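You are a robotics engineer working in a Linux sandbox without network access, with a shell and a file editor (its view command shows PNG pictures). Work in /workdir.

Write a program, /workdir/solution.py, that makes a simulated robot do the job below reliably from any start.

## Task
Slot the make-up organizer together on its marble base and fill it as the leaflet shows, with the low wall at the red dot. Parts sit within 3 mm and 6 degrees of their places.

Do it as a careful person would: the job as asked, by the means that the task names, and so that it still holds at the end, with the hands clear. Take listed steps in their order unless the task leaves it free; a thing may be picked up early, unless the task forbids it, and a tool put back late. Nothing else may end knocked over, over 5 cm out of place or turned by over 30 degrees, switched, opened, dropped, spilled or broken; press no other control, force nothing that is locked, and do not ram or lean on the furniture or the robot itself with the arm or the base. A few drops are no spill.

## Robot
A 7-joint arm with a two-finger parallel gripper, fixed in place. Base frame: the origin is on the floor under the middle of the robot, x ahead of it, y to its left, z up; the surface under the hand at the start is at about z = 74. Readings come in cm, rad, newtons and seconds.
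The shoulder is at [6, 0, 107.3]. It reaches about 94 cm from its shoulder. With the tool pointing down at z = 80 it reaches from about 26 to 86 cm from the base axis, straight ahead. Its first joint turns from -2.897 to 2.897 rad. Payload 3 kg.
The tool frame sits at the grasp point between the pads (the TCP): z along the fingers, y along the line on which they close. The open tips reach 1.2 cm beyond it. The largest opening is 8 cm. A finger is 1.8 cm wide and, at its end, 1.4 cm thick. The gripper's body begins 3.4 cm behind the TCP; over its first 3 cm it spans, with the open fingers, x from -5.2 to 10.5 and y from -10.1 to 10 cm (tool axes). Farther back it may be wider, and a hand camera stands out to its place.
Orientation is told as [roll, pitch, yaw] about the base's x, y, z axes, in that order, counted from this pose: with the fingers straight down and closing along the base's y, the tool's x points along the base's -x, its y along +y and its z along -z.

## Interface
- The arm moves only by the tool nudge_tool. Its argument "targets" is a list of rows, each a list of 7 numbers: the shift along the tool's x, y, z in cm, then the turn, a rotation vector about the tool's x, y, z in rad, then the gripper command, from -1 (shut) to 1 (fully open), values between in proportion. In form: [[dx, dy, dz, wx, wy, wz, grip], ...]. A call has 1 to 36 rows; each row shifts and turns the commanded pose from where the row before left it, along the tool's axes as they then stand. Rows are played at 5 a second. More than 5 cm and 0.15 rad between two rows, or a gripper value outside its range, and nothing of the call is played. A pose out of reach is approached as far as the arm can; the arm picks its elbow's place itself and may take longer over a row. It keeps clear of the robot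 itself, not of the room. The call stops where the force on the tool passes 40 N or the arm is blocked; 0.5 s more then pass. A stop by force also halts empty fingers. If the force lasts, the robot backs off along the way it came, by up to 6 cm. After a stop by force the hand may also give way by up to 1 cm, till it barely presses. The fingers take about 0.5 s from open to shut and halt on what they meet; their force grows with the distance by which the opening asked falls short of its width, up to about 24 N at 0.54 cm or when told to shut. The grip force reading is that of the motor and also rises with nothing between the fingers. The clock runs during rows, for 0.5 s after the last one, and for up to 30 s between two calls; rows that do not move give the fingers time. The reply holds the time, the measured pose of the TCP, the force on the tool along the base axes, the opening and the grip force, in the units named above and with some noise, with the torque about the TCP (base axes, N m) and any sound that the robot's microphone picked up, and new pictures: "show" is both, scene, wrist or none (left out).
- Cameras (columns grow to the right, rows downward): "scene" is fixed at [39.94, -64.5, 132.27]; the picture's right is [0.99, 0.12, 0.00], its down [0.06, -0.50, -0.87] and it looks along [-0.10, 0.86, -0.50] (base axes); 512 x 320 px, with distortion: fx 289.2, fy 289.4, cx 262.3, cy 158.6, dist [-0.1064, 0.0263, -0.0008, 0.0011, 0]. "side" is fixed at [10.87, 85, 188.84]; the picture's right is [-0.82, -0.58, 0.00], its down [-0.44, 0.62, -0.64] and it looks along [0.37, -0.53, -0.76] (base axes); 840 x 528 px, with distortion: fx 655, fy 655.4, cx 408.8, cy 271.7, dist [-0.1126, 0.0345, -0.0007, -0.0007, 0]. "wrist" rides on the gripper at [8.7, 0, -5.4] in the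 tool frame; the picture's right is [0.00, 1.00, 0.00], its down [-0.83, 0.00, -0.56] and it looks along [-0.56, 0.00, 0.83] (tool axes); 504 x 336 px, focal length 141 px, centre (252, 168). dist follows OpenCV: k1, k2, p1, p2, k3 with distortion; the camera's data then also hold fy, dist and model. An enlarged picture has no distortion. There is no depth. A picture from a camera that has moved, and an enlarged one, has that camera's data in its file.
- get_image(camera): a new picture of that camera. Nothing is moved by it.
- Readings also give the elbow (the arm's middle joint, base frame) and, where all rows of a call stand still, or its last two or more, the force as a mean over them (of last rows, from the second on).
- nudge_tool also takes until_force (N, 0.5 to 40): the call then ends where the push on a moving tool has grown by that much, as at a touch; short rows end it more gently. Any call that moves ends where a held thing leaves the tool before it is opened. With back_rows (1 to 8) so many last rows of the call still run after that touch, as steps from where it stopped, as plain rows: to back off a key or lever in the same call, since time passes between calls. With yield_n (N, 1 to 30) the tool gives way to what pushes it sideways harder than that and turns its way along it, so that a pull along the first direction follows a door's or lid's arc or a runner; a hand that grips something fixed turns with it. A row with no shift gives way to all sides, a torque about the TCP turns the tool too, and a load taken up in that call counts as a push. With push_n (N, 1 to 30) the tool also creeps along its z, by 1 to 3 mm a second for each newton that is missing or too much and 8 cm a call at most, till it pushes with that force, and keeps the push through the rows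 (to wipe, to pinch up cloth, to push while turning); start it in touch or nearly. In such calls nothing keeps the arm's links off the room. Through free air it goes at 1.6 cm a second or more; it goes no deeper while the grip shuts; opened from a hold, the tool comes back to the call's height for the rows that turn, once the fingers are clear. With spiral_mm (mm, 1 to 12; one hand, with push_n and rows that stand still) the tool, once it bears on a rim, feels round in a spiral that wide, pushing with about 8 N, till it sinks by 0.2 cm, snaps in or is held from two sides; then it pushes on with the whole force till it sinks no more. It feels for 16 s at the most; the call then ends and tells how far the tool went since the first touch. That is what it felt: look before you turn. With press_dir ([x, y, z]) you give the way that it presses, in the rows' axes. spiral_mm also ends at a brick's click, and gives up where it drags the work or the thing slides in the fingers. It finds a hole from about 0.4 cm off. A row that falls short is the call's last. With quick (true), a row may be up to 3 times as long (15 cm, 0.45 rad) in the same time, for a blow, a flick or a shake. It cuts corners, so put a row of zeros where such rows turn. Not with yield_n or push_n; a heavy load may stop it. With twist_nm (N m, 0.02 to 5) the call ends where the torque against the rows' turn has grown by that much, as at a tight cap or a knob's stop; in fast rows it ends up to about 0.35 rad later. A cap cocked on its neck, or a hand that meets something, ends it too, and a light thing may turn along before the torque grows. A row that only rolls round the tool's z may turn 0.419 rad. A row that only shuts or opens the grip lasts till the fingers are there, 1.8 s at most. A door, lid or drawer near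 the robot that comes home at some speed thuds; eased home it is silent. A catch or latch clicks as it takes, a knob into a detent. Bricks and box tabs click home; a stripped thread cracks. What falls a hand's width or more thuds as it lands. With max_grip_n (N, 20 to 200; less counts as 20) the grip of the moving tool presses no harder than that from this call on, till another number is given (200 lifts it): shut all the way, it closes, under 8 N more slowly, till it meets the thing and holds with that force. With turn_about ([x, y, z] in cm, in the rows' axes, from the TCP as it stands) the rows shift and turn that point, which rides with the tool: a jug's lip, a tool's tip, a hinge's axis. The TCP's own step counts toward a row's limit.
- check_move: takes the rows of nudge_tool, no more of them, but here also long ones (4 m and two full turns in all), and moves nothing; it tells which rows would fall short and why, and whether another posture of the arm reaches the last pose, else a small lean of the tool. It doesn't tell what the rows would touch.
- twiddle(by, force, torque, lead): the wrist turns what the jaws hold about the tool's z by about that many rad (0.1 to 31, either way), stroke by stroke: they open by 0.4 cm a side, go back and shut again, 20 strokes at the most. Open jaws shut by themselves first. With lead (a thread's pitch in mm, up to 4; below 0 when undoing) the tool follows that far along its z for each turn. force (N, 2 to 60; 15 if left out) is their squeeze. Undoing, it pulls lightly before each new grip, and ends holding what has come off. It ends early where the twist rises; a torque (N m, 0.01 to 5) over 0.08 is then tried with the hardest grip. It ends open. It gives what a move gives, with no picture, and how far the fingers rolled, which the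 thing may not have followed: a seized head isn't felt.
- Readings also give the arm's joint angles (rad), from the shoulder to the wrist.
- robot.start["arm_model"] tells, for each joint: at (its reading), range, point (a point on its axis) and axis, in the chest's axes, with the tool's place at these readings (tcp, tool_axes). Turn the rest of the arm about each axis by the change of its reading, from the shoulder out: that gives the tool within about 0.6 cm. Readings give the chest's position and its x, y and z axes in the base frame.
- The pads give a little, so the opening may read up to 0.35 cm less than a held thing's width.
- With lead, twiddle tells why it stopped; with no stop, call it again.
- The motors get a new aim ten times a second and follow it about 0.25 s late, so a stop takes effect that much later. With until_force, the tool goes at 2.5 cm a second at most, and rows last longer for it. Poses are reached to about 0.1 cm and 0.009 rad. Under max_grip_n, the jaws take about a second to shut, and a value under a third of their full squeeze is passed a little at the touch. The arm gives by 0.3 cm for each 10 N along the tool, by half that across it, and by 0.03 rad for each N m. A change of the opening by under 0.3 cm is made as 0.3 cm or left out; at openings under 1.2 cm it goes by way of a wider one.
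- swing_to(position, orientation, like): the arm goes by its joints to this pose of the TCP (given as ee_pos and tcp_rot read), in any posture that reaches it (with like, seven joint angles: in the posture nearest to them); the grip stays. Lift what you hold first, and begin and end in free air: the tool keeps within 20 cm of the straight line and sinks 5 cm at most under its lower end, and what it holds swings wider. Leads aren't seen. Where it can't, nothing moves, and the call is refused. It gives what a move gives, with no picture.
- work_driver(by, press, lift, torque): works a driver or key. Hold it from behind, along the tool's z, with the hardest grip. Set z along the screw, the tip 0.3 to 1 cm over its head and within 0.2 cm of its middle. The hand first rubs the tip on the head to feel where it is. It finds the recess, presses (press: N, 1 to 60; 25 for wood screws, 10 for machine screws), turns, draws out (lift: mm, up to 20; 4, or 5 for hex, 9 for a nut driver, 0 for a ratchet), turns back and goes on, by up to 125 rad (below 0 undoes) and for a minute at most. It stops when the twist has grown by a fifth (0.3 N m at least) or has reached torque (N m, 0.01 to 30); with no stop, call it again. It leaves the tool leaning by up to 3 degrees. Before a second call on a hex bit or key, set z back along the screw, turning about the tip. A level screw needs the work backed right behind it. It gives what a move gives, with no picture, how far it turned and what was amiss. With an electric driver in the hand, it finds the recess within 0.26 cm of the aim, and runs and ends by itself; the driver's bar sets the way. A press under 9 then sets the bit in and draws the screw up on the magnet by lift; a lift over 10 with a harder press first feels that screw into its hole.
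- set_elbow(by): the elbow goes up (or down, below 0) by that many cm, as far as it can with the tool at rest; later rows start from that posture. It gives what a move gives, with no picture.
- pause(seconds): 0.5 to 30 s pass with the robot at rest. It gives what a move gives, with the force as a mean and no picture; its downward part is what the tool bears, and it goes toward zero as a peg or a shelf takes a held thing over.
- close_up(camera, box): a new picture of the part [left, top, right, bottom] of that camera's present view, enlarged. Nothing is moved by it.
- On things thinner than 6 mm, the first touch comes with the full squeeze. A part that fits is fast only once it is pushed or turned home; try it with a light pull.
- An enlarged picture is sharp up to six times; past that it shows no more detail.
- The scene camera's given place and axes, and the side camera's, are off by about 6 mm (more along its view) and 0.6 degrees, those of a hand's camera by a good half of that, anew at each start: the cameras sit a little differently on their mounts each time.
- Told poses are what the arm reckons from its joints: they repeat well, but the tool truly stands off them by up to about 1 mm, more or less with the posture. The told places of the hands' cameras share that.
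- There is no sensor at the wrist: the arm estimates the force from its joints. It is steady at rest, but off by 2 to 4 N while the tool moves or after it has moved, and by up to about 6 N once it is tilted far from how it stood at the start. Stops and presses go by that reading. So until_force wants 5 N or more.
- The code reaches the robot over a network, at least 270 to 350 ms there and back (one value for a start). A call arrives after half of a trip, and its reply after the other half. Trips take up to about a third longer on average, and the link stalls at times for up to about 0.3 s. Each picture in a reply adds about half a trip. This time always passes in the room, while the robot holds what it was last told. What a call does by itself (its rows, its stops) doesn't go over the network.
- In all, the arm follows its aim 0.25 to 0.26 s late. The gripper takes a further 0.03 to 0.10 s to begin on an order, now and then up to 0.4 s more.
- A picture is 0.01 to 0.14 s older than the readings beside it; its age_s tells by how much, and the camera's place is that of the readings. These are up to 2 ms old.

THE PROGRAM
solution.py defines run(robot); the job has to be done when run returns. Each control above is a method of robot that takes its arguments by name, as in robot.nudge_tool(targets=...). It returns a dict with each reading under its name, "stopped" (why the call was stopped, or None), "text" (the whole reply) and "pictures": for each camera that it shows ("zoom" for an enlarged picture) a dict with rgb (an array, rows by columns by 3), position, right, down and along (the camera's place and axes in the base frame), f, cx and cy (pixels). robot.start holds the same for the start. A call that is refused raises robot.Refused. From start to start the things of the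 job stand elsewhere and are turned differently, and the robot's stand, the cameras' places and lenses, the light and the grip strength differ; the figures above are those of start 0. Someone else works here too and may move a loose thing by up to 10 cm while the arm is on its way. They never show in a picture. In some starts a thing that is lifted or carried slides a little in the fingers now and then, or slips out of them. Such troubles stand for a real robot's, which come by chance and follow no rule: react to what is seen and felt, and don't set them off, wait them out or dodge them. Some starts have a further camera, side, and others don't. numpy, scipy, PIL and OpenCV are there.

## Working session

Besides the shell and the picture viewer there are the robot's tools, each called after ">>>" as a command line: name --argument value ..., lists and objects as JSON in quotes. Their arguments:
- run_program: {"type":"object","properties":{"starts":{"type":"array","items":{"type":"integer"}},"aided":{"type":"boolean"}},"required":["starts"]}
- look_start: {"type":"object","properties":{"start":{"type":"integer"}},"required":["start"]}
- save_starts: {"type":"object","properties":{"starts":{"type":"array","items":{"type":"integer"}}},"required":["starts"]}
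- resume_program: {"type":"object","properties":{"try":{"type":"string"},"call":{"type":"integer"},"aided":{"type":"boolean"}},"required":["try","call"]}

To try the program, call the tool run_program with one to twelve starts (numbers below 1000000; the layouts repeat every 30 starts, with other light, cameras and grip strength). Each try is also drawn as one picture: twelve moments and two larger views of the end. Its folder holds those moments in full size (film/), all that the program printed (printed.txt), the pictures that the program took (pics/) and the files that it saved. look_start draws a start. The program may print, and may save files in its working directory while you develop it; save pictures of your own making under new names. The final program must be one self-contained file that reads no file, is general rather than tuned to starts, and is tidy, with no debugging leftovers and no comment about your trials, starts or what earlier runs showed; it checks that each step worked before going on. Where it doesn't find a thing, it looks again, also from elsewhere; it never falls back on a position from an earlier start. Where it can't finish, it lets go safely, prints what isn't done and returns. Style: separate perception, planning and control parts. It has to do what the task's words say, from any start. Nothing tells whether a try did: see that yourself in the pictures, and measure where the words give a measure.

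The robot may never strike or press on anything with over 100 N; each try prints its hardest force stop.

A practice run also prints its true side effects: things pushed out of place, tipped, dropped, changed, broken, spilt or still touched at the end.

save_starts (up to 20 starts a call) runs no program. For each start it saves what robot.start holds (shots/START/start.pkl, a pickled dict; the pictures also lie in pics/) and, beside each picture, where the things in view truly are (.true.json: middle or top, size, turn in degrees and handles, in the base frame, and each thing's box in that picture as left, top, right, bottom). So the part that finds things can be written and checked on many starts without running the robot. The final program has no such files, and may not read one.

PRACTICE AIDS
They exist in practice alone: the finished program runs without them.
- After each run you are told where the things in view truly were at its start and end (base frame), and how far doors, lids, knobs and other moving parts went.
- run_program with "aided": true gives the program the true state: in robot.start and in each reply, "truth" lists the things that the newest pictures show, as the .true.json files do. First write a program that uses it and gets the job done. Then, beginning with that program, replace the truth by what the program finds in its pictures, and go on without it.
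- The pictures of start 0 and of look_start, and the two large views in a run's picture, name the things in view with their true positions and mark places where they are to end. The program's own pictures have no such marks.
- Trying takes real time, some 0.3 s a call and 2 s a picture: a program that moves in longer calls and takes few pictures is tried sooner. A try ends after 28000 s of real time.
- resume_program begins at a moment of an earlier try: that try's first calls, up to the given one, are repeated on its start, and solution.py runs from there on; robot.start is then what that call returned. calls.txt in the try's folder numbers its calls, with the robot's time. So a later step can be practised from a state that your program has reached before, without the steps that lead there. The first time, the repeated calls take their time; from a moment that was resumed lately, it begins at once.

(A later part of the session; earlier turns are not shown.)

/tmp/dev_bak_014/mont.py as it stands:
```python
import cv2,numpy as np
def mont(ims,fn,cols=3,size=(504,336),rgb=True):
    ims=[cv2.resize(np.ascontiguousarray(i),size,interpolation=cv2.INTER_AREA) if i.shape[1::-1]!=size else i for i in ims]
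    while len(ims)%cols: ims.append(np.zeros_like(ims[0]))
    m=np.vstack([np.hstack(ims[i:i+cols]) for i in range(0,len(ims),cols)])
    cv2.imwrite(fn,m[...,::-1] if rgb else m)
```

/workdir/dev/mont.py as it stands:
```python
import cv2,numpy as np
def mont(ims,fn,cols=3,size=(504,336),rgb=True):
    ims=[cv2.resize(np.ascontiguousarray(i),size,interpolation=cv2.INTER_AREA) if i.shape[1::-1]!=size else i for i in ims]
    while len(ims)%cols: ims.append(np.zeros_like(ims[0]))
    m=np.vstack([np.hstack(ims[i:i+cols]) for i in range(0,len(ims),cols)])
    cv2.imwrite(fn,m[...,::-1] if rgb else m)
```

```bash
cd /workdir; cat dev/p25_kit.py dev/p35_scene.py dev/p40_find.py
```

```text
# ======================================================================================
# The kit: sorts of parts, ways to hold them, and the leaflet's steps
# ======================================================================================

@dataclass
class Grasp:
    tool: np.ndarray  # the tool's pose in the part's frame
    width: float
    cost: float = 0.0
    held: bool = False  # whether it is the grasp that the hand has now


class Kind:
    """A sort of part. Each spot to hold it by is a closing axis, a pad centre, a width, a cost."""

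    def __init__(self, name, shape, turns, spots, sunk=0.0):
        self.name, self.shape, self.height = name, shape, shape.size[2]
        self.sunk = sunk  # how deep it may stand in the furniture
        self.flat, self.round = shape.size[1] == WALL, turns > 4
        self.hollow = "hole" in shape.colours
        self.symmetries = np.array([pose(rotation=turn(Z * math.tau * k / turns))
                                    for k in range(turns)])
        self.lying = pose(Z * shape.size[1] / 2, turn(X * math.pi / 2))
        self.skin = Skin(shape)
        self.stances = [turn(X * math.pi / 2 * k) for k in (0, 1, 3 if self.flat else 2)]
        self.grasps = []
        for (axis, pad, width, cost), roll in itertools.product(spots, range(48)):
            ahead = turn(axis * roll * math.tau / 48) @ (X if axis[2] else -Z)
            tool = pose(pad - 0.3 * ahead, np.c_[np.cross(axis, ahead), axis, ahead])
            if (HAND_BODY + HAND_CAMERA).at(tool).gap(shape.boxes) > 0.35:
                self.grasps.append(Grasp(tool, width, cost))


def white_wall(name, height):
    spots = [(Y, np.array([x, 0, height / 2 - depth]), WALL, 0.12 * abs(x) + cost)
             for x in (0, 4.2, -4.2, 5.5, -5.5, 6.8, -6.8, 8.3, -8.3)
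             for depth, cost in ((1.0, 0), (0.5, 0.5))]
    return Kind(name, white_wall_shape(height), 2, spots, GROOVE_DEPTH)


def pink_wall():
    spots = [(axis, np.array([x, 0, 1.3 + x * SLOPE - 1.1]), WALL, 0.15 * abs(x - 1))
             for axis in (Y, -Y) for x in (-2.75, 2.2, 2.75)]
    return Kind("pink wall", pink_wall_shape(), 1, spots, GROOVE_DEPTH)


def block(name, shape, levels):
    """A square part; levels are the heights of the pads over its middle, with their costs."""
    half = shape.size[0] / 2
    sideways = [(0, 0)] + [(sign * max(half - 0.9, 0.6), 0.8) for sign in (1, -1)]
    return Kind(name, shape, 4, [(Y, np.array([x, 0, z]), 2 * half, cost + extra)
                                 for z, cost in levels for x, extra in sideways])


def lipstick(colour):
    return block(f"{colour} lipstick", lipstick_shape(colour), [(2.6, 0), (1.6, 0.2), (0, 1), (-2.6, 2)])


def brush(colour, head_radius):
    spots = [(Y, np.array([x, 0, z]), 1.2, cost + 1.5 * abs(x))
             for z, cost in ((3.0, 0), (1.0, 0.3), (-1.0, 1)) for x in (0, 0.6, -0.6)]
    kind = Kind(f"{colour} brush", brush_shape(colour, head_radius), 24, spots, 3.0)
    slope = (head_radius - 0.58) / 13.9
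    kind.lying = pose(Z * (0.58 + 7.5 * slope), turn(X * (math.pi / 2 - slope)))
    head = kind.shape.boxes.only([-1]).grown(0.2)
    for grasp in kind.grasps:  # the head should not hide the tip from the wrist camera
        grasp.cost += 4 * head.hide(-7 * Z[None], apply(grasp.tool, HAND_CAMERA.centres[0] + 1.4 * Z))[0]
    return kind


@dataclass(eq=False)
class Step:
    kind: Kind
    seat: np.ndarray  # the part's pose in the base's frame
    depth: float  # how far the part goes down from where it first engages
    host: "Step" = None  # the step of the holder that it goes into


def leaflet_steps():
    """The steps in the leaflet's order. Seen from the red dot, +y is to the left."""
    def step(kind, x, y, foot, depth, yaw=0.0):
        return Step(kind, pose([x, y, foot + kind.height / 2], turn(Z * yaw)), depth)

    def filling(kind, host, depth):
        return Step(kind, shifted(host.seat, Z * ((host.kind.height + kind.height) / 2 - depth)),
                    depth, host)

    pink = pink_wall()
    dark = block("dark holder", holder_shape(7.4, "dark", circle(0.66, count=16)),
                 [(2.9, 0), (3.3, 0.5), (1.8, 0.1), (0.5, 0.5), (-2.4, 1)])
    pale = block("pale holder", holder_shape(5.4, "pale", rectangle(1.06, 1.06)),
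                 [(2.0, 0), (2.4, 0.6), (1.0, 0.1), (-1.4, 1)])
    bottle = block("bottle", bottle_shape(), [(2.3, 0), (1.0, 0.3), (-1.0, 0.6), (-2.8, 1.5), (-4.3, 3)])
    bottle.grasps += Kind("cap", bottle.shape, 4, [(Y, Z * 4.3, 2.4, 0.6)]).grasps
    whites = [step(white_wall(name, height), x, 0, -GROOVE_DEPTH, GROOVE_DEPTH, math.pi / 2)
              for name, height, x in (("tall wall", 6.6, PITCH), ("medium wall", 5.2, 0),
                                      ("low wall", 3.8, -PITCH))]
    pinks = [step(pink, 0, y * PITCH, 0, 5.8) for y in (-1.5, -0.5, 0.5, 1.5)]
    back = [step(kind, PITCH / 2, y, 0, 5.8) for kind, y in ((dark, PITCH), (dark, -PITCH), (bottle, 0))]
    front = [step(pale, -PITCH / 2, y, 0, 4.4) for y in (PITCH, -PITCH, 0)]
    lipsticks = [filling(lipstick(colour), front[k], LIPSTICK_HOLE)
                 for colour, k in (("red", 0), ("orange", 2), ("purple", 1))]
    brushes = [filling(brush("teal", 1.4), back[0], BRUSH_HOLE),
               filling(brush("yellow", 1.1), back[1], BRUSH_HOLE)]
    return whites + pinks + back + front + lipsticks + brushes


class Part:
    def __init__(self, kind, T):
        self.kind, self.pose = kind, T
        self.step = None  # the step that it serves, once it is in the organizer
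        self.handy = False  # whether it has been stood on a free spot
        self.troubles = 0

    @property
    def boxes(self):
        return self.kind.shape.boxes.at(self.pose)


class Scene:
    """What is known of the table: the base, the things that stay, and the parts."""

    def __init__(self, table):
        self.table = table
        self.base_shape, self.base = base_shape(), None
        self.fixtures = {"table": Boxes.spanning([20, -150, table - 5], [150, 150, table])}
        self.parts = []
        self.slots = []  # for each slot of the rack, the pose of its floor and its length

    def furnish(self, T):
        self.table = T[2, 3] - BASE_HEIGHT - MAT_HEIGHT
        self.fixtures.update({name: Boxes.spanning(*corners).at(T)
                              for name, corners in FURNITURE.items()})

    def obstacles(self, *without):
        boxes = sum(self.fixtures.values(), Boxes())
        if self.base is not None:
            boxes += self.base_shape.boxes.at(self.base)
        return boxes + self.others(*without)

    def others(self, *without):
        return sum((part.boxes for part in self.parts if part not in without), Boxes())

    def floor(self, points):
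        """The height of the table or the mat under each point."""
        level = np.asarray(points) * [1, 1, 0] + Z * (self.table + MAT_HEIGHT / 2)
        return self.table + MAT_HEIGHT * (self.fixtures["mat"].distance(level) < 0)

    def region(self, centre=None, radius=np.inf):
        """The corners of the space over the table in which loose parts may be."""
        corners = self.fixtures["table"].corners()
        low, high = corners.min(0) + 1, corners.max(0) - 1
        if centre is not None:
            low, high = np.maximum(low, centre - radius), np.minimum(high, centre + radius)
        return np.r_[low[:2], self.table + 0.8], np.r_[high[:2], self.table + 13]

    def loose(self):
        return [part for part in self.parts if part.step is None]

    def seated(self, step):
        return next((part for part in self.parts if part.step is step), None)

    def assembly(self):
        """The base and what is seated on it, as one shape in the base's frame."""
        shape = base_shape()
        for part in self.parts:
            if part.step:
                shape.join(part.kind.shape, part.step.seat)
        return shape

    def seat(self, step):
        return self.base @ step.seat

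    def in_place(self, kind, T, step):
        seat = self.seat(step)
        if kind.round:  # a brush leans in its hole, and its height shows poorly
            return np.abs(T - seat)[:3, 3].max() < 0.9 and tilt_of(T) < 0.11
        shift, angle = gap_between(seat, nearest_turn(kind, T, seat))
        return shift < 0.35 and angle < 0.04 if kind.flat else shift < 0.5 and angle < 0.12

    def locked(self, part):
        """Whether parts that were put in later keep this one from coming out."""
        later = [other for other in self.parts[self.parts.index(part) + 1:] if other.step]
        if part.step and part.kind.flat:
            return any(not other.kind.flat or other.boxes.gap(part.boxes) < 0 for other in later)
        return bool(part.step) and any(other.step.host is part.step for other in later)

    def record(self, part, step):
        """Notes a part as seated; the parts are listed in the order in which they went in."""
        self.parts.remove(part)
        self.parts.append(part)
        part.step, part.pose = step, nearest_turn(part.kind, self.seat(step), part.pose)

    def take_stock(self, steps):
        """Counts loose parts as seated that turn out to be in a place of their kind."""
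        for step, part in itertools.product(steps, self.loose()):
            if (part.kind is step.kind and not self.seated(step)
                    and self.in_place(part.kind, part.pose, step)):
                self.record(part, step)


def nearest_turn(kind, T, other):
    """The pose of a part that looks the same as T and is turned most like the other one."""
    return max((T @ symmetry for symmetry in kind.symmetries),
               key=lambda turned: (turned[:3, :3] * other[:3, :3]).sum())
def plan_view(view, z, low, high, cell):
    """The picture laid flat on a level: rows run along x, columns along y."""
    xs, ys = (np.arange(a, b, cell) for a, b in zip(low, high))
    grid = np.stack(np.meshgrid(xs, ys, [z], indexing="ij"), -1)[:, :, 0]
    pixels = view.project(grid)[0]
    return sample(view.rgb, pixels).astype("f4"), view.contains(pixels), grid


def spot_base(view, table, cell=0.3):
    """The likeliest pose of the base: a bright slab with three dark grooves and a red dot."""
    flat, seen, grid = plan_view(view, table + MAT_HEIGHT + BASE_HEIGHT,
                                 view.eye[:2] - 50, view.eye[:2] + 50, cell)
    light = np.log(flat.mean(2) + 15)
    light[~seen] = np.median(light[seen])
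    detail = cv2.GaussianBlur(light, (0, 0), 1.0) - cv2.GaussianBlur(light, (0, 0), 6.0)
    redness = cv2.GaussianBlur(np.log((flat[..., 0] + 15) / (flat[..., 1] + 15)), (0, 0), 1.0)
    ticks = np.arange(-50, 51) * cell
    offsets = np.stack(np.meshgrid(ticks, ticks, [0], indexing="ij"), -1)[:, :, 0]
    found = []
    for yaw in np.arange(0, math.pi, math.pi / 45):
        R = turn(Z * yaw)
        x, y, _ = np.moveaxis(np.abs(offsets @ R), 2, 0)
        groove = (y < 9.8) & (np.minimum(x, np.abs(x - PITCH)) < 0.3)
        drawing = ((x < 8) & (y < 11)) - 1.5 * groove.astype("f4")
        drawing = cv2.GaussianBlur(drawing, (0, 0), 1.0) - cv2.GaussianBlur(drawing, (0, 0), 6.0)
        scores = cv2.matchTemplate(detail, drawing.astype("f4"), cv2.TM_CCORR_NORMED)
        row, column = np.add(np.unravel_index(scores.argmax(), scores.shape), 50)
        ends = [np.round([row, column] - sign * 6.95 / cell * R[:2, 0]).astype(int)
                for sign in (1, -1)]
        if redness[tuple(ends[1])] > redness[tuple(ends[0])]:
            R = turn(Z * (yaw + math.pi))
        found.append((scores.max(), pose(grid[row, column], R)))
    return max(found, key=lambda item: item[0])[1]


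def calibrate_wrist(camera, base, T, views, fingers, finger_views, reaches):
    """Finds the camera's true place on the hand together with the base's pose."""
    information = np.zeros((12, 12))
    information[:6, :6] = expectation([0.25, 0.25, 0.4] + [0.005] * 3)
    information[6:, 6:] = expectation([3, 3, 0.3, 0.002, 0.002, 0.2])
    expected = T
    for reach in reaches:
        rows, matches = [], []
        for view in views + finger_views:
            on_base = view in views
            tool = view.told @ inverse(camera.told_mount)
            match = (EdgeMatch(base, T, view, view.robot, reach) if on_base else
                     EdgeMatch(fingers, tool, view, Boxes(), reach))
            if match.count:
                of_camera = -match.rows(view.eye) @ np.kron(np.eye(2), view.pose[:3, :3])
                rows.append(np.c_[of_camera, match.rows(T[:3, 3]) * on_base])
                matches.append(match)
        pull = information @ np.r_[-twist_between(np.eye(4), camera.error),
                                   twist_between(T, expected)]
        step = robust_step(np.concatenate(rows), matches, information, pull)
        camera.error = camera.error @ twisted(np.eye(4), step[:6])
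        T = twisted(T, step[6:])
    return T, float(np.concatenate([match.hits() for match in matches]).mean())
# ======================================================================================
# Perception: finding parts by their colours, wherever and however they lie
# ======================================================================================

# log(red / green) and log(green / blue) against the marble, and log brightness
PALETTE = {
    "white": (0, 0, 5.0), "mat": (-0.15, -0.18, 4.5), "black": (0.05, 0.03, 3.6),
    "hole": (0.2, 0.26, 3.5), "pale": (0.15, 0.24, 4.7), "dark": (0.25, 0.18, 4.15),
    "peach": (0.2, 0.18, 4.8), "pink": (0.29, 0.02, 4.7), "red": (1.05, -0.22, 4.2),
    "orange": (0.58, 0.45, 4.5), "purple": (0.42, -0.55, 4.3), "gold": (0.1, 0.6, 4.1),
    "yellow": (0.17, 0.9, 4.6), "teal": (-0.8, -0.05, 4.4),
}
COLOURS = list(PALETTE)
WOODS = ("pale", "dark", "peach")  # these look alike
PLAIN = ("white", "hole", "gold")  # these are no help in spotting a part


def tints(rgb):
    """The coordinates of pixels in which the palette is given."""
    red, green, blue = np.moveaxis(np.log(np.asarray(rgb, "f4") + 8), -1, 0)
    return np.stack([red - green, green - blue, (red + green + blue) / 3], -1)


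def likeness(view):
    """For each colour of the palette, how well each pixel suits it: 1 for the best one."""
    if view.likeness is None:
        values = tints(cv2.GaussianBlur(view.rgb, (0, 0), 1.0)) - view.camera.cast.astype("f4")
        scores = []
        for *chroma, light in PALETTE.values():
            depth, hue = math.hypot(*chroma), math.atan2(chroma[1], chroma[0])
            sigmas = np.array([0.035 + 0.22 * depth, 0.035 + 0.07 * depth, 0.45])
            offsets = cv2.transform(values - np.float32([*chroma, light]),
                                    turn(-Z * hue) / sigmas[:, None])
            scores.append(-2 * np.log1p(cv2.transform(offsets ** 2, np.full((1, 3), 0.2)))
                          - 0.3 * math.log(sigmas.prod()))
        scores = np.array(scores, "f4")
        view.likeness = (255 * np.exp(scores - np.maximum(scores.max(0), -1.5))).astype("u1")
    return view.likeness


def suits(view, rays, colours):
    """How well what lies along rays (by axis first) suits these colours, and whether it shows."""
    x, y, depth = np.tensordot(view.pose[:3, :3].T.astype("f4"), rays, 1)
    scale = np.float32(view.f) / np.maximum(depth, 0.1)
    column, row = (values * scale + np.float32(centre + 0.5)
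                   for values, centre in zip((x, y), view.centre))
    height, width = view.rgb.shape[:2]
    inside = (column > 0) & (column < width) & (row > 0) & (row < height)
    pixels = (row.astype("i4") * width + column.astype("i4")) * inside
    return likeness(view).take(pixels + colours * height * width) / np.float32(255), inside


class Skin:
    """A sample of the coloured points of a shape."""

    def __init__(self, shape, count=260):
        chosen = np.random.default_rng(0).permutation(len(shape.skin))[:count]
        self.shape, self.points = shape, shape.skin[chosen, 0]
        self.normals = shape.skin[chosen, 1] * len(shape.skin) / len(chosen)
        self.colours = np.array([COLOURS.index(shape.colours[i]) for i in chosen])
        self.cues = {colour: self.spine(colour) for colour in dict.fromkeys(shape.colours)
                     if colour not in PLAIN}

    def spine(self, colour):
        """Points along the middle of what has this colour."""
        points = self.points[self.colours == COLOURS.index(colour)]
        low, high = points.min(0), points.max(0)
        half = np.eye(3)[(high - low).argmax()] * ((high - low).max() / 2 - 1)
        count = 1 + int(half.max() / 0.9)
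        return (low + high) / 2 + np.linspace(-half, half, count) * (count > 1)

    def areas(self, poses, views, hiding=None):
        """For each pose, the area that shows with the right colour, and all the area that shows."""
        rotations = poses[:, :3, :3].transpose(1, 0, 2)
        points = (rotations @ self.points.T + poses[:, :3, 3].T[..., None]).astype("f4")
        normals = (rotations @ self.normals.T).astype("f4")
        total = np.zeros((2, len(poses)))
        for view in views:
            rays = points - view.eye.astype("f4")[:, None, None]
            right, shown = suits(view, rays, self.colours)
            if hiding is not None:
                shown &= ~(hiding + view.robot).hide(points.reshape(3, -1).T, view.eye)
            area = np.maximum(-(rays * normals).sum(0), 0) / np.sqrt((rays ** 2).sum(0)) * shown
            total += (area * right).sum(1), area.sum(1)
        return total

    def merits(self, poses, views):
        right, shown = self.areas(poses, views)
        return right - 0.5 * shown

    def share(self, T, views, cover):
        """The share of the visible skin that has the right colour, and that skin's area."""
        own = self.shape.boxes.grown(-0.15).at(T)
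        right, shown = self.areas(T[None], views, cover + own)[:, 0]
        return right / max(shown, 1e-6), shown


def colour_blobs(colours, views, cover, low, high, radius, count):
    """Points in a region that have one of these colours from every side, the best first."""
    ticks = [np.arange(a, b, 1.0) for a, b in zip(low, high)]
    grid = np.stack(np.meshgrid(*ticks, indexing="ij"), -1)
    points = grid.reshape(-1, 3)
    values, seen = [], []
    for view in views:
        right, inside = suits(view, (points - view.eye).T.astype("f4"), np.unique(colours)[:, None])
        values.append(right.max(0))
        seen.append(inside)
    values, seen = np.array(values), np.array(seen)
    likely = np.flatnonzero(((values > 0.5) & seen).sum(0) >= 2)
    likely = likely[cover.distance(points[likely]) > 0.6 * (radius - 1)]
    for view, row in zip(views, seen):
        row[likely] &= ~(cover + view.robot).hide(points[likely], view.eye)
    scores = np.zeros(len(points))
    scores[likely] = ((values * seen).sum(0) / (seen.sum(0) + 0.5))[likely] ** 2
    scores = scores.reshape(grid.shape[:3])
    scores = (ndimage.gaussian_filter(scores, 0.45 * radius)
              - 1.5 * ndimage.gaussian_filter(scores, radius + 1.5)).ravel()
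    blobs = []
    while len(blobs) < count and scores.max() > 0.06:
        blobs.append(points[scores.argmax()])
        scores[np.linalg.norm(points - blobs[-1], axis=1) < radius + 2.5] = 0
    return blobs


def align_skin(skin, T, views, sigmas, rounds=6):
    """Moves a pose to where the skin best covers its colours, by a narrowing random search."""
    rng, sigmas = np.random.default_rng(1), np.array(sigmas, float)
    for _ in range(rounds):
        twists = rng.normal(size=(90, 6)) * sigmas
        poses = np.tile(T, (len(twists), 1, 1))
        poses[:, :3, :3] = Rotation.from_rotvec(twists[:, 3:]).as_matrix() @ T[:3, :3]
        poses[:, :3, 3] += twists[:, :3]
        elite = twists[np.argsort(-skin.merits(poses, views))[:12]]
        T = twisted(T, elite.mean(0))
        sigmas = 0.5 * sigmas + 0.5 * np.sqrt((elite ** 2).mean(0))
    return T


@dataclass
class Sighting:
    kind: Kind
    pose: np.ndarray
    colour: float  # the share of its skin that has the right colour
    edges: float  # the share of its edges that were found
    evidence: float  # how much of the pictures it explains

    @property
    def convincing(self):
        return self.colour > 0.35 and self.edges > 0.36 and self.colour + self.edges > 1.1

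    @property
    def possible(self):
        """Enough for a part that was there a moment ago, in whatever light."""
        return self.edges > 0.33 and (self.colour > 0.2 or self.kind.flat)


def rate(kind, T, views, cover):
    """How well the pictures bear out a pose."""
    colour, area = kind.skin.share(T, views, cover)
    hits = edge_hits(kind.shape, T, views, cover)
    evidence = 0.3 * area * (colour - 0.5) + kind.shape.spacing * (hits - 0.35).sum()
    return Sighting(kind, T, colour, hits.sum() / max(len(hits), 1), evidence / len(views))


def judge(kind, T, views, cover):
    """Rates a pose; a holder is turned over if its hole says so."""
    found = rate(kind, T, views, cover)
    if kind.hollow:
        over = rate(kind, T @ pose(rotation=turn(X * math.pi)), views, cover)
        if over.evidence > found.evidence + 0.6 * np.sign(T[2, 2] + 0.5):
            return over
    return found


def views_of(point, views, cover, count=5):
    """The sharpest views that show a point."""
    chosen = [view for view in views if view.contains(view.project(point)[0], 6)
              and not (cover + view.robot).hide(point[None], view.eye)[0]]
    return sorted(chosen, key=lambda view: np.linalg.norm(view.eye - point) / view.f)[:count]


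LEVEL = [0.7, 0.7, 0.05, 0.004, 0.004, 0.14]  # how unsure the pose of a part on the flat is
ANYHOW = [0.6, 0.6, 0.6, 0.14, 0.14, 0.14]


def sight(kind, T, views, cover):
    """Fits a part that is roughly at T: first as lying level there, then as lying anyhow."""
    found = []
    for sigmas in (LEVEL, ANYHOW):
        fitted = align_skin(kind.skin, T, views, sigmas) if found else T
        fitted = fit_edges(kind.shape, fitted, views, expectation(sigmas), [0.7, 0.5, 0.35], cover)
        fitted = fit_edges(kind.shape, fitted, views, expectation([0.4] * 3 + [0.1] * 3),
                           [0.35, 0.25, 0.15, 0.12], cover)
        found.append(judge(kind, fitted, views, cover))
        if found[0].edges > 0.62 or found[0].colour < 0.5:
            break
    return max(found, key=lambda sighting: sighting.evidence)


def sightings_at(point, cues, views, cover, floor):
    """The ways in which a part could lie at a point; a cue is a kind and its colour there."""
    views = views_of(point, views, cover)
    if len(views) < 2:
        return []
    guesses = []
    for kind, colour in cues:
        for stance in kind.stances:
            turns = len(kind.symmetries) if abs(stance[2, 2]) > 0.5 else 1
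            rotations = [turn(Z * yaw) @ stance for yaw in np.arange(0, math.tau / turns, 0.262)]
            poses = np.array([pose(point + offset - R @ spot, R) for R in rotations
                              for spot in kind.skin.cues[colour] for offset in (0 * X, X, -X, Y, -Y)])
            heights, lowest = poses[:, 2, 3], floor + np.abs(stance[2]) @ kind.shape.size / 2
            poses[:, 2, 3] = np.where(heights < lowest + 2.5, lowest, heights)
            T = align_skin(kind.skin, poses[kind.skin.merits(poses, views).argmax()], views, LEVEL)
            if kind.shape.boxes.at(T).gap(cover) > -1.5 - kind.sunk:
                guesses.append((kind.skin.merits(T[None], views)[0], kind, T))
    least = 0.6 * max([merit for merit, _, _ in guesses] + [0])
    return [sight(kind, T, views, cover) for merit, kind, T in guesses if merit > least]


def find_parts(kinds, views, scene, low, high):
    """Looks in a region for as many parts of each kind as the list names."""
    families, found, wanted = {}, [], list(kinds)
    for kind in kinds:
        for colour in kind.skin.cues:
            families.setdefault("wood" if colour in WOODS else colour, []).append((kind, colour))
    sightings, cover = [], scene.obstacles()
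    for name, members in families.items():
        cues = list(dict.fromkeys(members))
        for point in colour_blobs([COLOURS.index(colour) for _, colour in members], views, cover,
                                  low, high, 2.4 if name == "wood" else 1.0, len(members) + 5):
            sightings += sightings_at(point, cues, views, cover, scene.floor(point))
    for sighting in sorted(sightings, key=lambda sighting: -sighting.evidence):
        boxes = sighting.kind.shape.boxes.at(sighting.pose)
        slack = sighting.kind.sunk + 0.55
        if sighting.convincing and sighting.kind in wanted and -slack < boxes.gap(cover) < 0.6:
            wanted.remove(sighting.kind)
            found.append(sighting)
            cover += boxes
        elif sighting.edges > .36 and boxes.gap(cover) > -slack:  #DEV
            LOG('  rejected', sighting.kind.name, sighting.pose[:3, 3], '%.2f %.2f gap %.2f' % (sighting.colour, sighting.edges, boxes.gap(cover)))  #DEV
    return found
```

```bash
cd /workdir; cat dev/mv.py; ls runs/016_start142 | head -120 | tr '\n' ' '; echo; ls runs/016_start127 | grep moved | tr '\n' ' '; cat dev/p30_vision.py dev/p45_site.py
```

```text
import sys,glob,cv2
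sys.path.insert(0,'/workdir/dev')
from mont import mont
d=sorted(glob.glob(f'/workdir/runs/{sys.argv[1]}*'))[-1]; F=sorted(glob.glob(d+'/v*.jpg'))
sel=[]
for a in sys.argv[2:]:
    if '-' in a: i,j=map(int,a.split('-')); sel+=F[i:j+1]
    elif a.isdigit(): sel.append(F[int(a)])
    else: sel+=[f for f in F if a in f.split('/')[-1]]
sel=sel[:16]; n=len(sel)
mont([cv2.imread(f) for f in sel],'/workdir/pics/a.png',cols=2 if n<5 else 3 if n<10 else 4,size=(504,336) if n<10 else (378,252),rgb=False)
calls.txt d000_cal.pkl d005_held.pkl d010_held.pkl d015_held.pkl d020_held.pkl d025_held.pkl d030_held.pkl d035_held.pkl d040_held.pkl d049_held.pkl d052_held.pkl d055_held.pkl d058_held.pkl film film.png log.txt pics printed.txt solution.py v000_room.jpg v001_room.jpg v002_room.jpg v003_room.jpg v004_pre.jpg v005_held.jpg v006_hover.jpg v007_hover.jpg v008_done.jpg v009_pre.jpg v010_held.jpg v011_hover.jpg v012_hover.jpg v013_done.jpg v014_pre.jpg v015_held.jpg v016_hover.jpg v017_hover.jpg v018_done.jpg v019_pre.jpg v020_held.jpg v021_hover.jpg v022_hover.jpg v023_done.jpg v024_pre.jpg v025_held.jpg v026_hover.jpg v027_hover.jpg v028_done.jpg v029_pre.jpg v030_held.jpg v031_hover.jpg v032_hover.jpg v033_done.jpg v034_pre.jpg v035_held.jpg v036_hover.jpg v037_hover.jpg v038_done.jpg v039_pre.jpg v040_held.jpg v041_hover.jpg v042_hover.jpg v043_done.jpg v044_pre.jpg v045_search.jpg v046_search.jpg v047_search.jpg v048_pre.jpg v049_held.jpg v050_done.jpg v051_pre.jpg v052_held.jpg v053_done.jpg v054_pre.jpg v055_held.jpg v056_done.jpg v057_pre.jpg v058_held.jpg v059_hover.jpg v060_hover.jpg v061_done.jpg v062_moved.jpg v063_search.jpg v064_search.jpg v065_search.jpg v066_moved.jpg v067_search.jpg v068_search.jpg v069_search.jpg v070_moved.jpg v071_search.jpg v072_search.jpg v073_search.jpg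 v074_moved.jpg v075_search.jpg v076_search.jpg v077_search.jpg v078_moved.jpg v079_search.jpg v080_search.jpg v081_search.jpg v082_moved.jpg v083_search.jpg v084_search.jpg v085_search.jpg v086_moved.jpg v087_search.jpg v088_search.jpg v089_search.jpg v090_moved.jpg 
v107_moved.jpg v111_moved.jpg v115_moved.jpg v119_moved.jpg v123_moved.jpg v127_moved.jpg v131_moved.jpg # ======================================================================================
# Perception: pictures, and fitting a model's edges to them
# ======================================================================================

class Camera:
    """A camera's told place, on the tool or in the room, and how far it truly sits off that."""

    def __init__(self, name, picture, carrier=np.eye(4)):
        self.name, self.size = name, np.array(picture["rgb"].shape[1::-1])
        self.f, self.centre = picture["f"], np.array([picture["cx"], picture["cy"]])
        self.barrel = picture.get("dist", (0, 0))[:2]
        self.told_mount = inverse(carrier) @ self.told_pose(picture)
        self.error = np.eye(4)
        self.cast = np.zeros(3)  # the tint that it gives to white

    @staticmethod
    def told_pose(picture):
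        u, _, v = np.linalg.svd(np.c_[picture["right"], picture["down"], picture["along"]])
        return pose(picture["position"], u @ v)

    @property
    def mount(self):
        return self.told_mount @ self.error

    def box(self, points, rows=np.inf):
        """The part of the picture, down to some row, that shows these points of its carrier."""
        local = apply(inverse(self.mount), points)
        flat = local[:, :2] / np.maximum(local[:, 2:], 0.5)
        squared = np.minimum((flat ** 2).sum(1, keepdims=True), 3)
        bent = flat * (1 + self.barrel[0] * squared + self.barrel[1] * squared ** 2)
        pixels, limit = bent * self.f + self.centre, np.minimum(self.size, [np.inf, rows])
        low = np.clip(pixels.min(0) - 3, 0, limit - 30)
        high = np.clip(pixels.max(0) + 3, low + 30, limit)
        return np.round(np.r_[low, high]).astype(int).tolist()


class View:
    """One enlarged picture, with the boxes of the robot that may hide things in it."""

    def __init__(self, picture, camera, robot):
        self.rgb, self.camera, self.robot = picture["rgb"], camera, robot
        self.f, self.centre = picture["f"], np.array([picture["cx"], picture["cy"]]) - 0.5
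        self.told = camera.told_pose(picture)
        self.likeness, self._tensors = None, {}

    @property
    def pose(self):
        return self.told @ self.camera.error

    @property
    def eye(self):
        return self.pose[:3, 3]

    def project(self, points):
        """Pixels and depths of points."""
        T = self.pose
        local = (points - T[:3, 3]) @ T[:3, :3]
        depth = np.maximum(local[..., 2], 0.1)
        return local[..., :2] / depth[..., None] * self.f + self.centre, depth

    def contains(self, pixels, margin=2):
        limit = np.array(self.rgb.shape[1::-1]) - 1 - margin
        return ((pixels > margin) & (pixels < limit)).all(-1)

    def tensor(self, blur):
        """Products of the colour gradients, and the size that mere grain gives them."""
        if blur not in self._tensors:
            smooth = cv2.GaussianBlur(self.rgb.astype("f4"), (0, 0), blur)
            red, green, blue = np.moveaxis(smooth, 2, 0)
            mixed = np.dstack([(red + green + blue) / 3, 1.5 * (red - green), green - blue])
            dx = cv2.Sobel(mixed, cv2.CV_32F, 1, 0, ksize=3)
            dy = cv2.Sobel(mixed, cv2.CV_32F, 0, 1, ksize=3)
            products = np.dstack([(dx * dx).sum(2), (dx * dy).sum(2), (dy * dy).sum(2)])
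            light = (cv2.GaussianBlur(mixed[..., 0], (0, 0), 3 * blur) + 25) ** 2
            grain = np.median(((products[..., 0] + products[..., 2]) / light)[::4, ::4])
            self._tensors[blur] = (cv2.GaussianBlur(products, (0, 0), 0.6),
                                   light * np.float32(grain + 4e-4 / blur))
        return self._tensors[blur]


def sample(image, pixels):
    pixels = pixels.astype("f4")
    return cv2.remap(image, pixels[..., 0], pixels[..., 1], cv2.INTER_LINEAR)


def visible_edges(shape, T, view, cover):
    """The model's edge points that show in the view, with their tangents."""
    local_eye = apply(inverse(T), view.eye)
    rays = unit(local_eye - shape.edges[:, 0])
    facing = np.einsum("nk,nfk->nf", rays, shape.edges[:, 2:]) > 0.01
    outline = facing[:, 0] != facing[:, 1]
    shown = np.where(shape.sharp, facing.any(1), outline)
    points, tangents, face, other_face = np.moveaxis(shape.edges[shown], 1, 0)
    inward = -(face + other_face) / (1 + (face * other_face).sum(1, keepdims=True))
    grazing = unit(np.cross(tangents, rays[shown]))
    grazing *= -np.sign((grazing * inward).sum(1, keepdims=True))
    outward = np.where(outline[shown, None], grazing, -unit(inward))
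    points = points + shape.fillets[shown, None] * (inward + outward)
    shown = ~shape.core.hide(points, local_eye)
    points, tangents = apply(T, points[shown]), tangents[shown] @ T[:3, :3].T
    shown = view.contains(view.project(points)[0], 4)
    points, tangents = points[shown], tangents[shown]
    shown = ~cover.hide(points, view.eye)
    return points[shown], tangents[shown]


class EdgeMatch:
    """Pairs a model's edge points with the nearest strong edges of a picture."""

    def __init__(self, shape, T, view, cover, reach):
        self.points, tangents = visible_edges(shape, T, view, cover)
        self.count = len(self.points)
        if not self.count:
            return
        pixels, depth = view.project(self.points)
        along = unit(view.project(self.points + 0.01 * tangents)[0] - pixels)
        normal = along[:, ::-1] * [1, -1]
        self.scale = view.f / depth
        span = np.maximum(reach * self.scale, 2.0)
        steps = np.linspace(-1, 1, 25)
        blur = 0.7 if np.median(span) < 10 else 1.4 if np.median(span) < 24 else 2.8
        probes = pixels[:, None] + normal[:, None] * (span[:, None] * steps)[..., None]
        products, grain = view.tensor(blur)
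        xx, xy, yy = np.moveaxis(sample(products, probes), 2, 0) / sample(grain, pixels[:, None])
        nx, ny = normal.T[..., None]
        across = nx * nx * xx + 2 * nx * ny * xy + ny * ny * yy
        strength = np.sqrt(np.maximum(3 * across - 2 * (xx + yy), 0))
        peak = (strength[:, 1:-1] >= strength[:, :-2]) & (strength[:, 1:-1] > strength[:, 2:])
        merit = peak * strength[:, 1:-1] ** 0.7 * np.exp(-steps[1:-1] ** 2)
        best, rows = merit.argmax(1) + 1, np.arange(self.count)
        before, top, after = (strength[rows, best + k] for k in (-1, 0, 1))
        bend = np.minimum(before - 2 * top + after, -1e-6)
        between = np.clip(0.5 * (before - after) / bend, -0.5, 0.5)
        self.offset = (steps[best] + between * (steps[1] - steps[0])) * span
        self.weight = (merit.max(1) > 0) * np.clip((top - 1.5) / 4, 0, 1)
        self.spread = 0.5 + np.maximum(0.02, 0.3 * reach) * self.scale
        lateral = np.c_[normal, -(normal * (pixels - view.centre)).sum(1) / view.f]
        self.gradient = lateral @ view.pose[:3, :3].T * self.scale[:, None]

    def rows(self, origin):
        """How the offsets change with a twist about this origin."""
        return np.c_[self.gradient, np.cross(self.points - origin, self.gradient)]

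    def hits(self):
        return self.weight * np.exp(-0.5 * (self.offset / (0.6 + 0.05 * self.scale)) ** 2)


def robust_step(rows, matches, information, pull):
    """The step that best meets the edges found and a Gaussian expectation."""
    offset, weight, spread = (np.concatenate([getattr(match, name) for match in matches])
                              for name in ("offset", "weight", "spread"))
    step = np.zeros(rows.shape[1])
    for _ in range(4):
        miss = (offset - rows @ step) / spread
        weighted = rows.T * (0.3 * weight / spread ** 2 / (1 + miss ** 2))
        step = np.linalg.solve(weighted @ rows + information, weighted @ offset + pull)
    return step


def expectation(sigmas, axes=np.eye(3)):
    """The information matrix of a pose known to these sigmas along and about the axes."""
    both = np.kron(np.eye(2), axes)
    return both @ np.diag(np.asarray(sigmas, float) ** -2.0) @ both.T


def edge_matches(shape, T, views, cover, reach):
    matches = [EdgeMatch(shape, T, view, cover + view.robot, reach) for view in views]
    return [match for match in matches if match.count]


def edge_hits(shape, T, views, cover, reach=0.12):
    """For each edge point in sight, how surely the pictures have an edge right there."""
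    matches = edge_matches(shape, T, views, cover, reach)
    return np.concatenate([match.hits() for match in matches] + [[]])


def fit_edges(shape, T, views, information, reaches, cover, expected=None):
    """Refines a pose, looking for edges within ever shorter reaches."""
    expected = T if expected is None else expected
    for reach in reaches:
        matches = edge_matches(shape, T, views, cover, reach)
        if sum(match.count for match in matches) < 8:
            break
        rows = np.concatenate([match.rows(T[:3, 3]) for match in matches])
        pull = information @ twist_between(T, expected)
        T = twisted(T, robust_step(rows, matches, information, pull))
    return T
def colour_cast(base, views):
    """The tint that the camera gives to the white marble."""
    points = apply(base, np.random.default_rng(0).uniform([-7, -10, 0], [7, 10, 0], (300, 3)))
    values = [tints(sample(view.rgb, view.project(points)[0][None])[0]) for view in views]
    return np.median(np.concatenate(values), 0) * [1, 1, 0]


def best_fit(shape, starts, views, information, reaches, cover):
    """Of fits from several starts, the one that finds most edges, and the share of them found."""
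    fits = [fit_edges(shape, T, views, information, reaches, cover) for T in starts]
    hits = [edge_hits(shape, T, views, cover, max(reaches[-1], 0.12)) for T in fits]
    shares = [found.sum() / (len(found) + 5) for found in hits]
    return fits[int(np.argmax(shares))], max(shares)


def calibrate_fixed(camera, shape, T, views, cover):
    """Finds a fixed camera's true place from how it shows a shape that is known to be at T."""
    told = camera.told_mount
    starts = [shifted(T, told[:3, :3] @ [x, y, 0])
              for x, y in itertools.product((0, -1.5, 1.5), repeat=2)]
    shown, share = best_fit(shape, starts, views, expectation([1.2] * 3 + [0.012] * 3),
                            [1.2, 0.7, 0.4, 0.25, 0.15, 0.12], cover)
    camera.error = inverse(told) @ T @ inverse(shown) @ told
    return share


def find_furniture(base, views):
    """The mat, the rack and the stand lie around the base."""
    cover = (base_shape().boxes + Boxes.spanning([-11.5, 17, -0.5], [14, 35, 4])).at(base)
    information = expectation([1, 1, 0.03, 0.001, 0.001, 0.02])
    T, share = best_fit(furniture_shape(), [base], views, information, [0.3, 0.15], cover)
    if share > 0.4:
        return T, share
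    starts = [shifted(base, [x, y, 0]) for x, y in itertools.product((0, -2, 2, -4, 4), repeat=2)]
    return best_fit(furniture_shape(), starts, views, information, [1.2, 0.6, 0.3, 0.15], cover)


def find_leaflet(furniture, views):
    """The leaflet stands along the mat's far edge."""
    starts = [furniture @ pose([x, y, -BASE_HEIGHT - MAT_HEIGHT])
              for x in (17.8, 19, 20.2) for y in np.arange(-4.8, 5, 1.2)]
    return best_fit(leaflet_shape(), starts, views, expectation([2, 2, 0.05, 0.002, 0.01, 0.05]),
                    [1.2, 0.7, 0.4, 0.2, 0.15], Boxes())


def find_walls(kinds, furniture, views, cover):
    """Which wall stands how in each slot of the rack, beginning with the nearest slot."""
    found, wanted = [], list(kinds)
    for slot in RACK_SLOTS:
        sightings = []
        for kind in dict.fromkeys(wanted):
            for yaw in (math.pi / 2, -math.pi / 2)[:2 // len(kind.symmetries)]:
                T = furniture @ pose(slot + Z * kind.height / 2, turn(Z * yaw))
                sightings.append(refit(kind, T, views, cover, [0.15, 0.1, 0.05, 0.02, 0.003, 0.004]))
        best = max(sightings, key=lambda sighting: sighting.evidence, default=None)
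        if best is not None and best.convincing:
            wanted.remove(best.kind)
            found.append(best)
            cover += best.kind.shape.boxes.at(best.pose)
    return found


def refit(kind, T, views, cover, sigmas):
    """Fits a part that should be at T, give or take these sigmas in its own axes."""
    reaches = [reach for reach in (0.6, 0.4, 0.25) if reach < 2.5 * max(sigmas[:3])]
    cover = cover.grown(-0.08)
    T = fit_edges(kind.shape, T, views, expectation(sigmas, T[:3, :3]),
                  reaches + [0.15, 0.08, 0.05], cover)
    return judge(kind, T, views, cover)


def fit_in_two(kind, T, near, far, information, reaches, cover):
    """Fits a part in a wrist view and a room view, which may be a millimetre or two apart.

    Returns the pose and the evidence for it.
    """
    expected, offset = T, np.zeros(3)
    information = block_diag(information, np.eye(3) / 0.15 ** 2)
    for reach in reaches:
        rows, matches = [], []
        for view, apart in ((near, 0), (far, 1)):
            seen = shifted(T, apart * offset)
            for match in edge_matches(kind.shape, seen, [view], cover, reach):
                rows.append(np.c_[match.rows(seen[:3, 3]), apart * match.gradient])
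                matches.append(match)
        if matches:
            pull = information @ np.r_[twist_between(T, expected), -offset]
            step = robust_step(np.concatenate(rows), matches, information, pull)
            T, offset = twisted(T, step[:6]), offset + step[6:]
    return T, (rate(kind, T, [near], cover).evidence
               + rate(kind, shifted(T, offset), [far], cover).evidence - (offset @ offset) / 0.15 ** 2)


def fit_held(kind, T, tool, near, far, cover):
    """Fits a part that should be at T between the fingers, but may have slid or swung there."""
    def fit(start, play, reaches):
        sigmas = [play, 0.08, play, 0.006, 0.12 * play, 0.006]
        return fit_in_two(kind, start, near, far, expectation(sigmas, tool[:3, :3]), reaches, cover)

    firm, firm_evidence = fit(T, 0.1, [0.25, 0.15, 0.08, 0.05, 0.03])
    down = unit(-tool[2, :3] * [1, 0, 1])
    starts = [tool @ pose(sink * down + aside * np.cross(Y, down), turn(Y * swing)) @ inverse(tool) @ T
              for sink, aside, swing in itertools.product(
                  (0, 0.7, 1.4, 2.1), (-0.45, 0.45), (-0.36, -0.22, -0.08, 0.08, 0.22, 0.36))]
    rough = sorted((fit(start, 0.4, [0.45, 0.3, 0.15]) for start in starts), key=lambda item: -item[1])
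    slid, evidence = max((fit(start, 0.3, [0.15, 0.08, 0.05, 0.03]) for start, _ in rough[:3]),
                         key=lambda item: item[1])
    LOG('  held firm %.1f' % firm_evidence, twist_between(inverse(tool) @ T, inverse(tool) @ firm)[[0, 1, 2, 4]], 'slid %.1f' % evidence, twist_between(inverse(tool) @ T, inverse(tool) @ slid)[[0, 1, 2, 4]])  #DEV
    return slid if evidence > firm_evidence + 3 + 0.1 * abs(firm_evidence) else firm


def clear_views(part, views, cover, least=0.4):
    """The views that show at least this share of what the part turns towards them."""
    def shown(view):
        points = apply(part.pose, part.kind.skin.points)
        facing = ((view.eye - points) * (part.kind.skin.normals @ part.pose[:3, :3].T)).sum(1) > 0
        points = points[facing]
        return (view.contains(view.project(points)[0])
                & ~(cover + view.robot).hide(points, view.eye)).mean()

    return [view for view in views if shown(view) >= least]
```

```bash
cd /workdir; python3 - <<'E'
import sys,cv2
sys.path.insert(0,'dev')
from mont import mont
F=['runs/016_start142/v062_moved.jpg','runs/016_start142/v063_search.jpg','runs/016_start127/v107_moved.jpg','runs/016_start127/v108_search.jpg']
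print([cv2.imread(f).shape for f in F])
mont([cv2.imread(f) for f in F],'pics/a.png',cols=2,size=(756,504),rgb=False)
E
```

```text
[(336, 504, 3), (336, 504, 3), (336, 504, 3), (336, 504, 3)]
```

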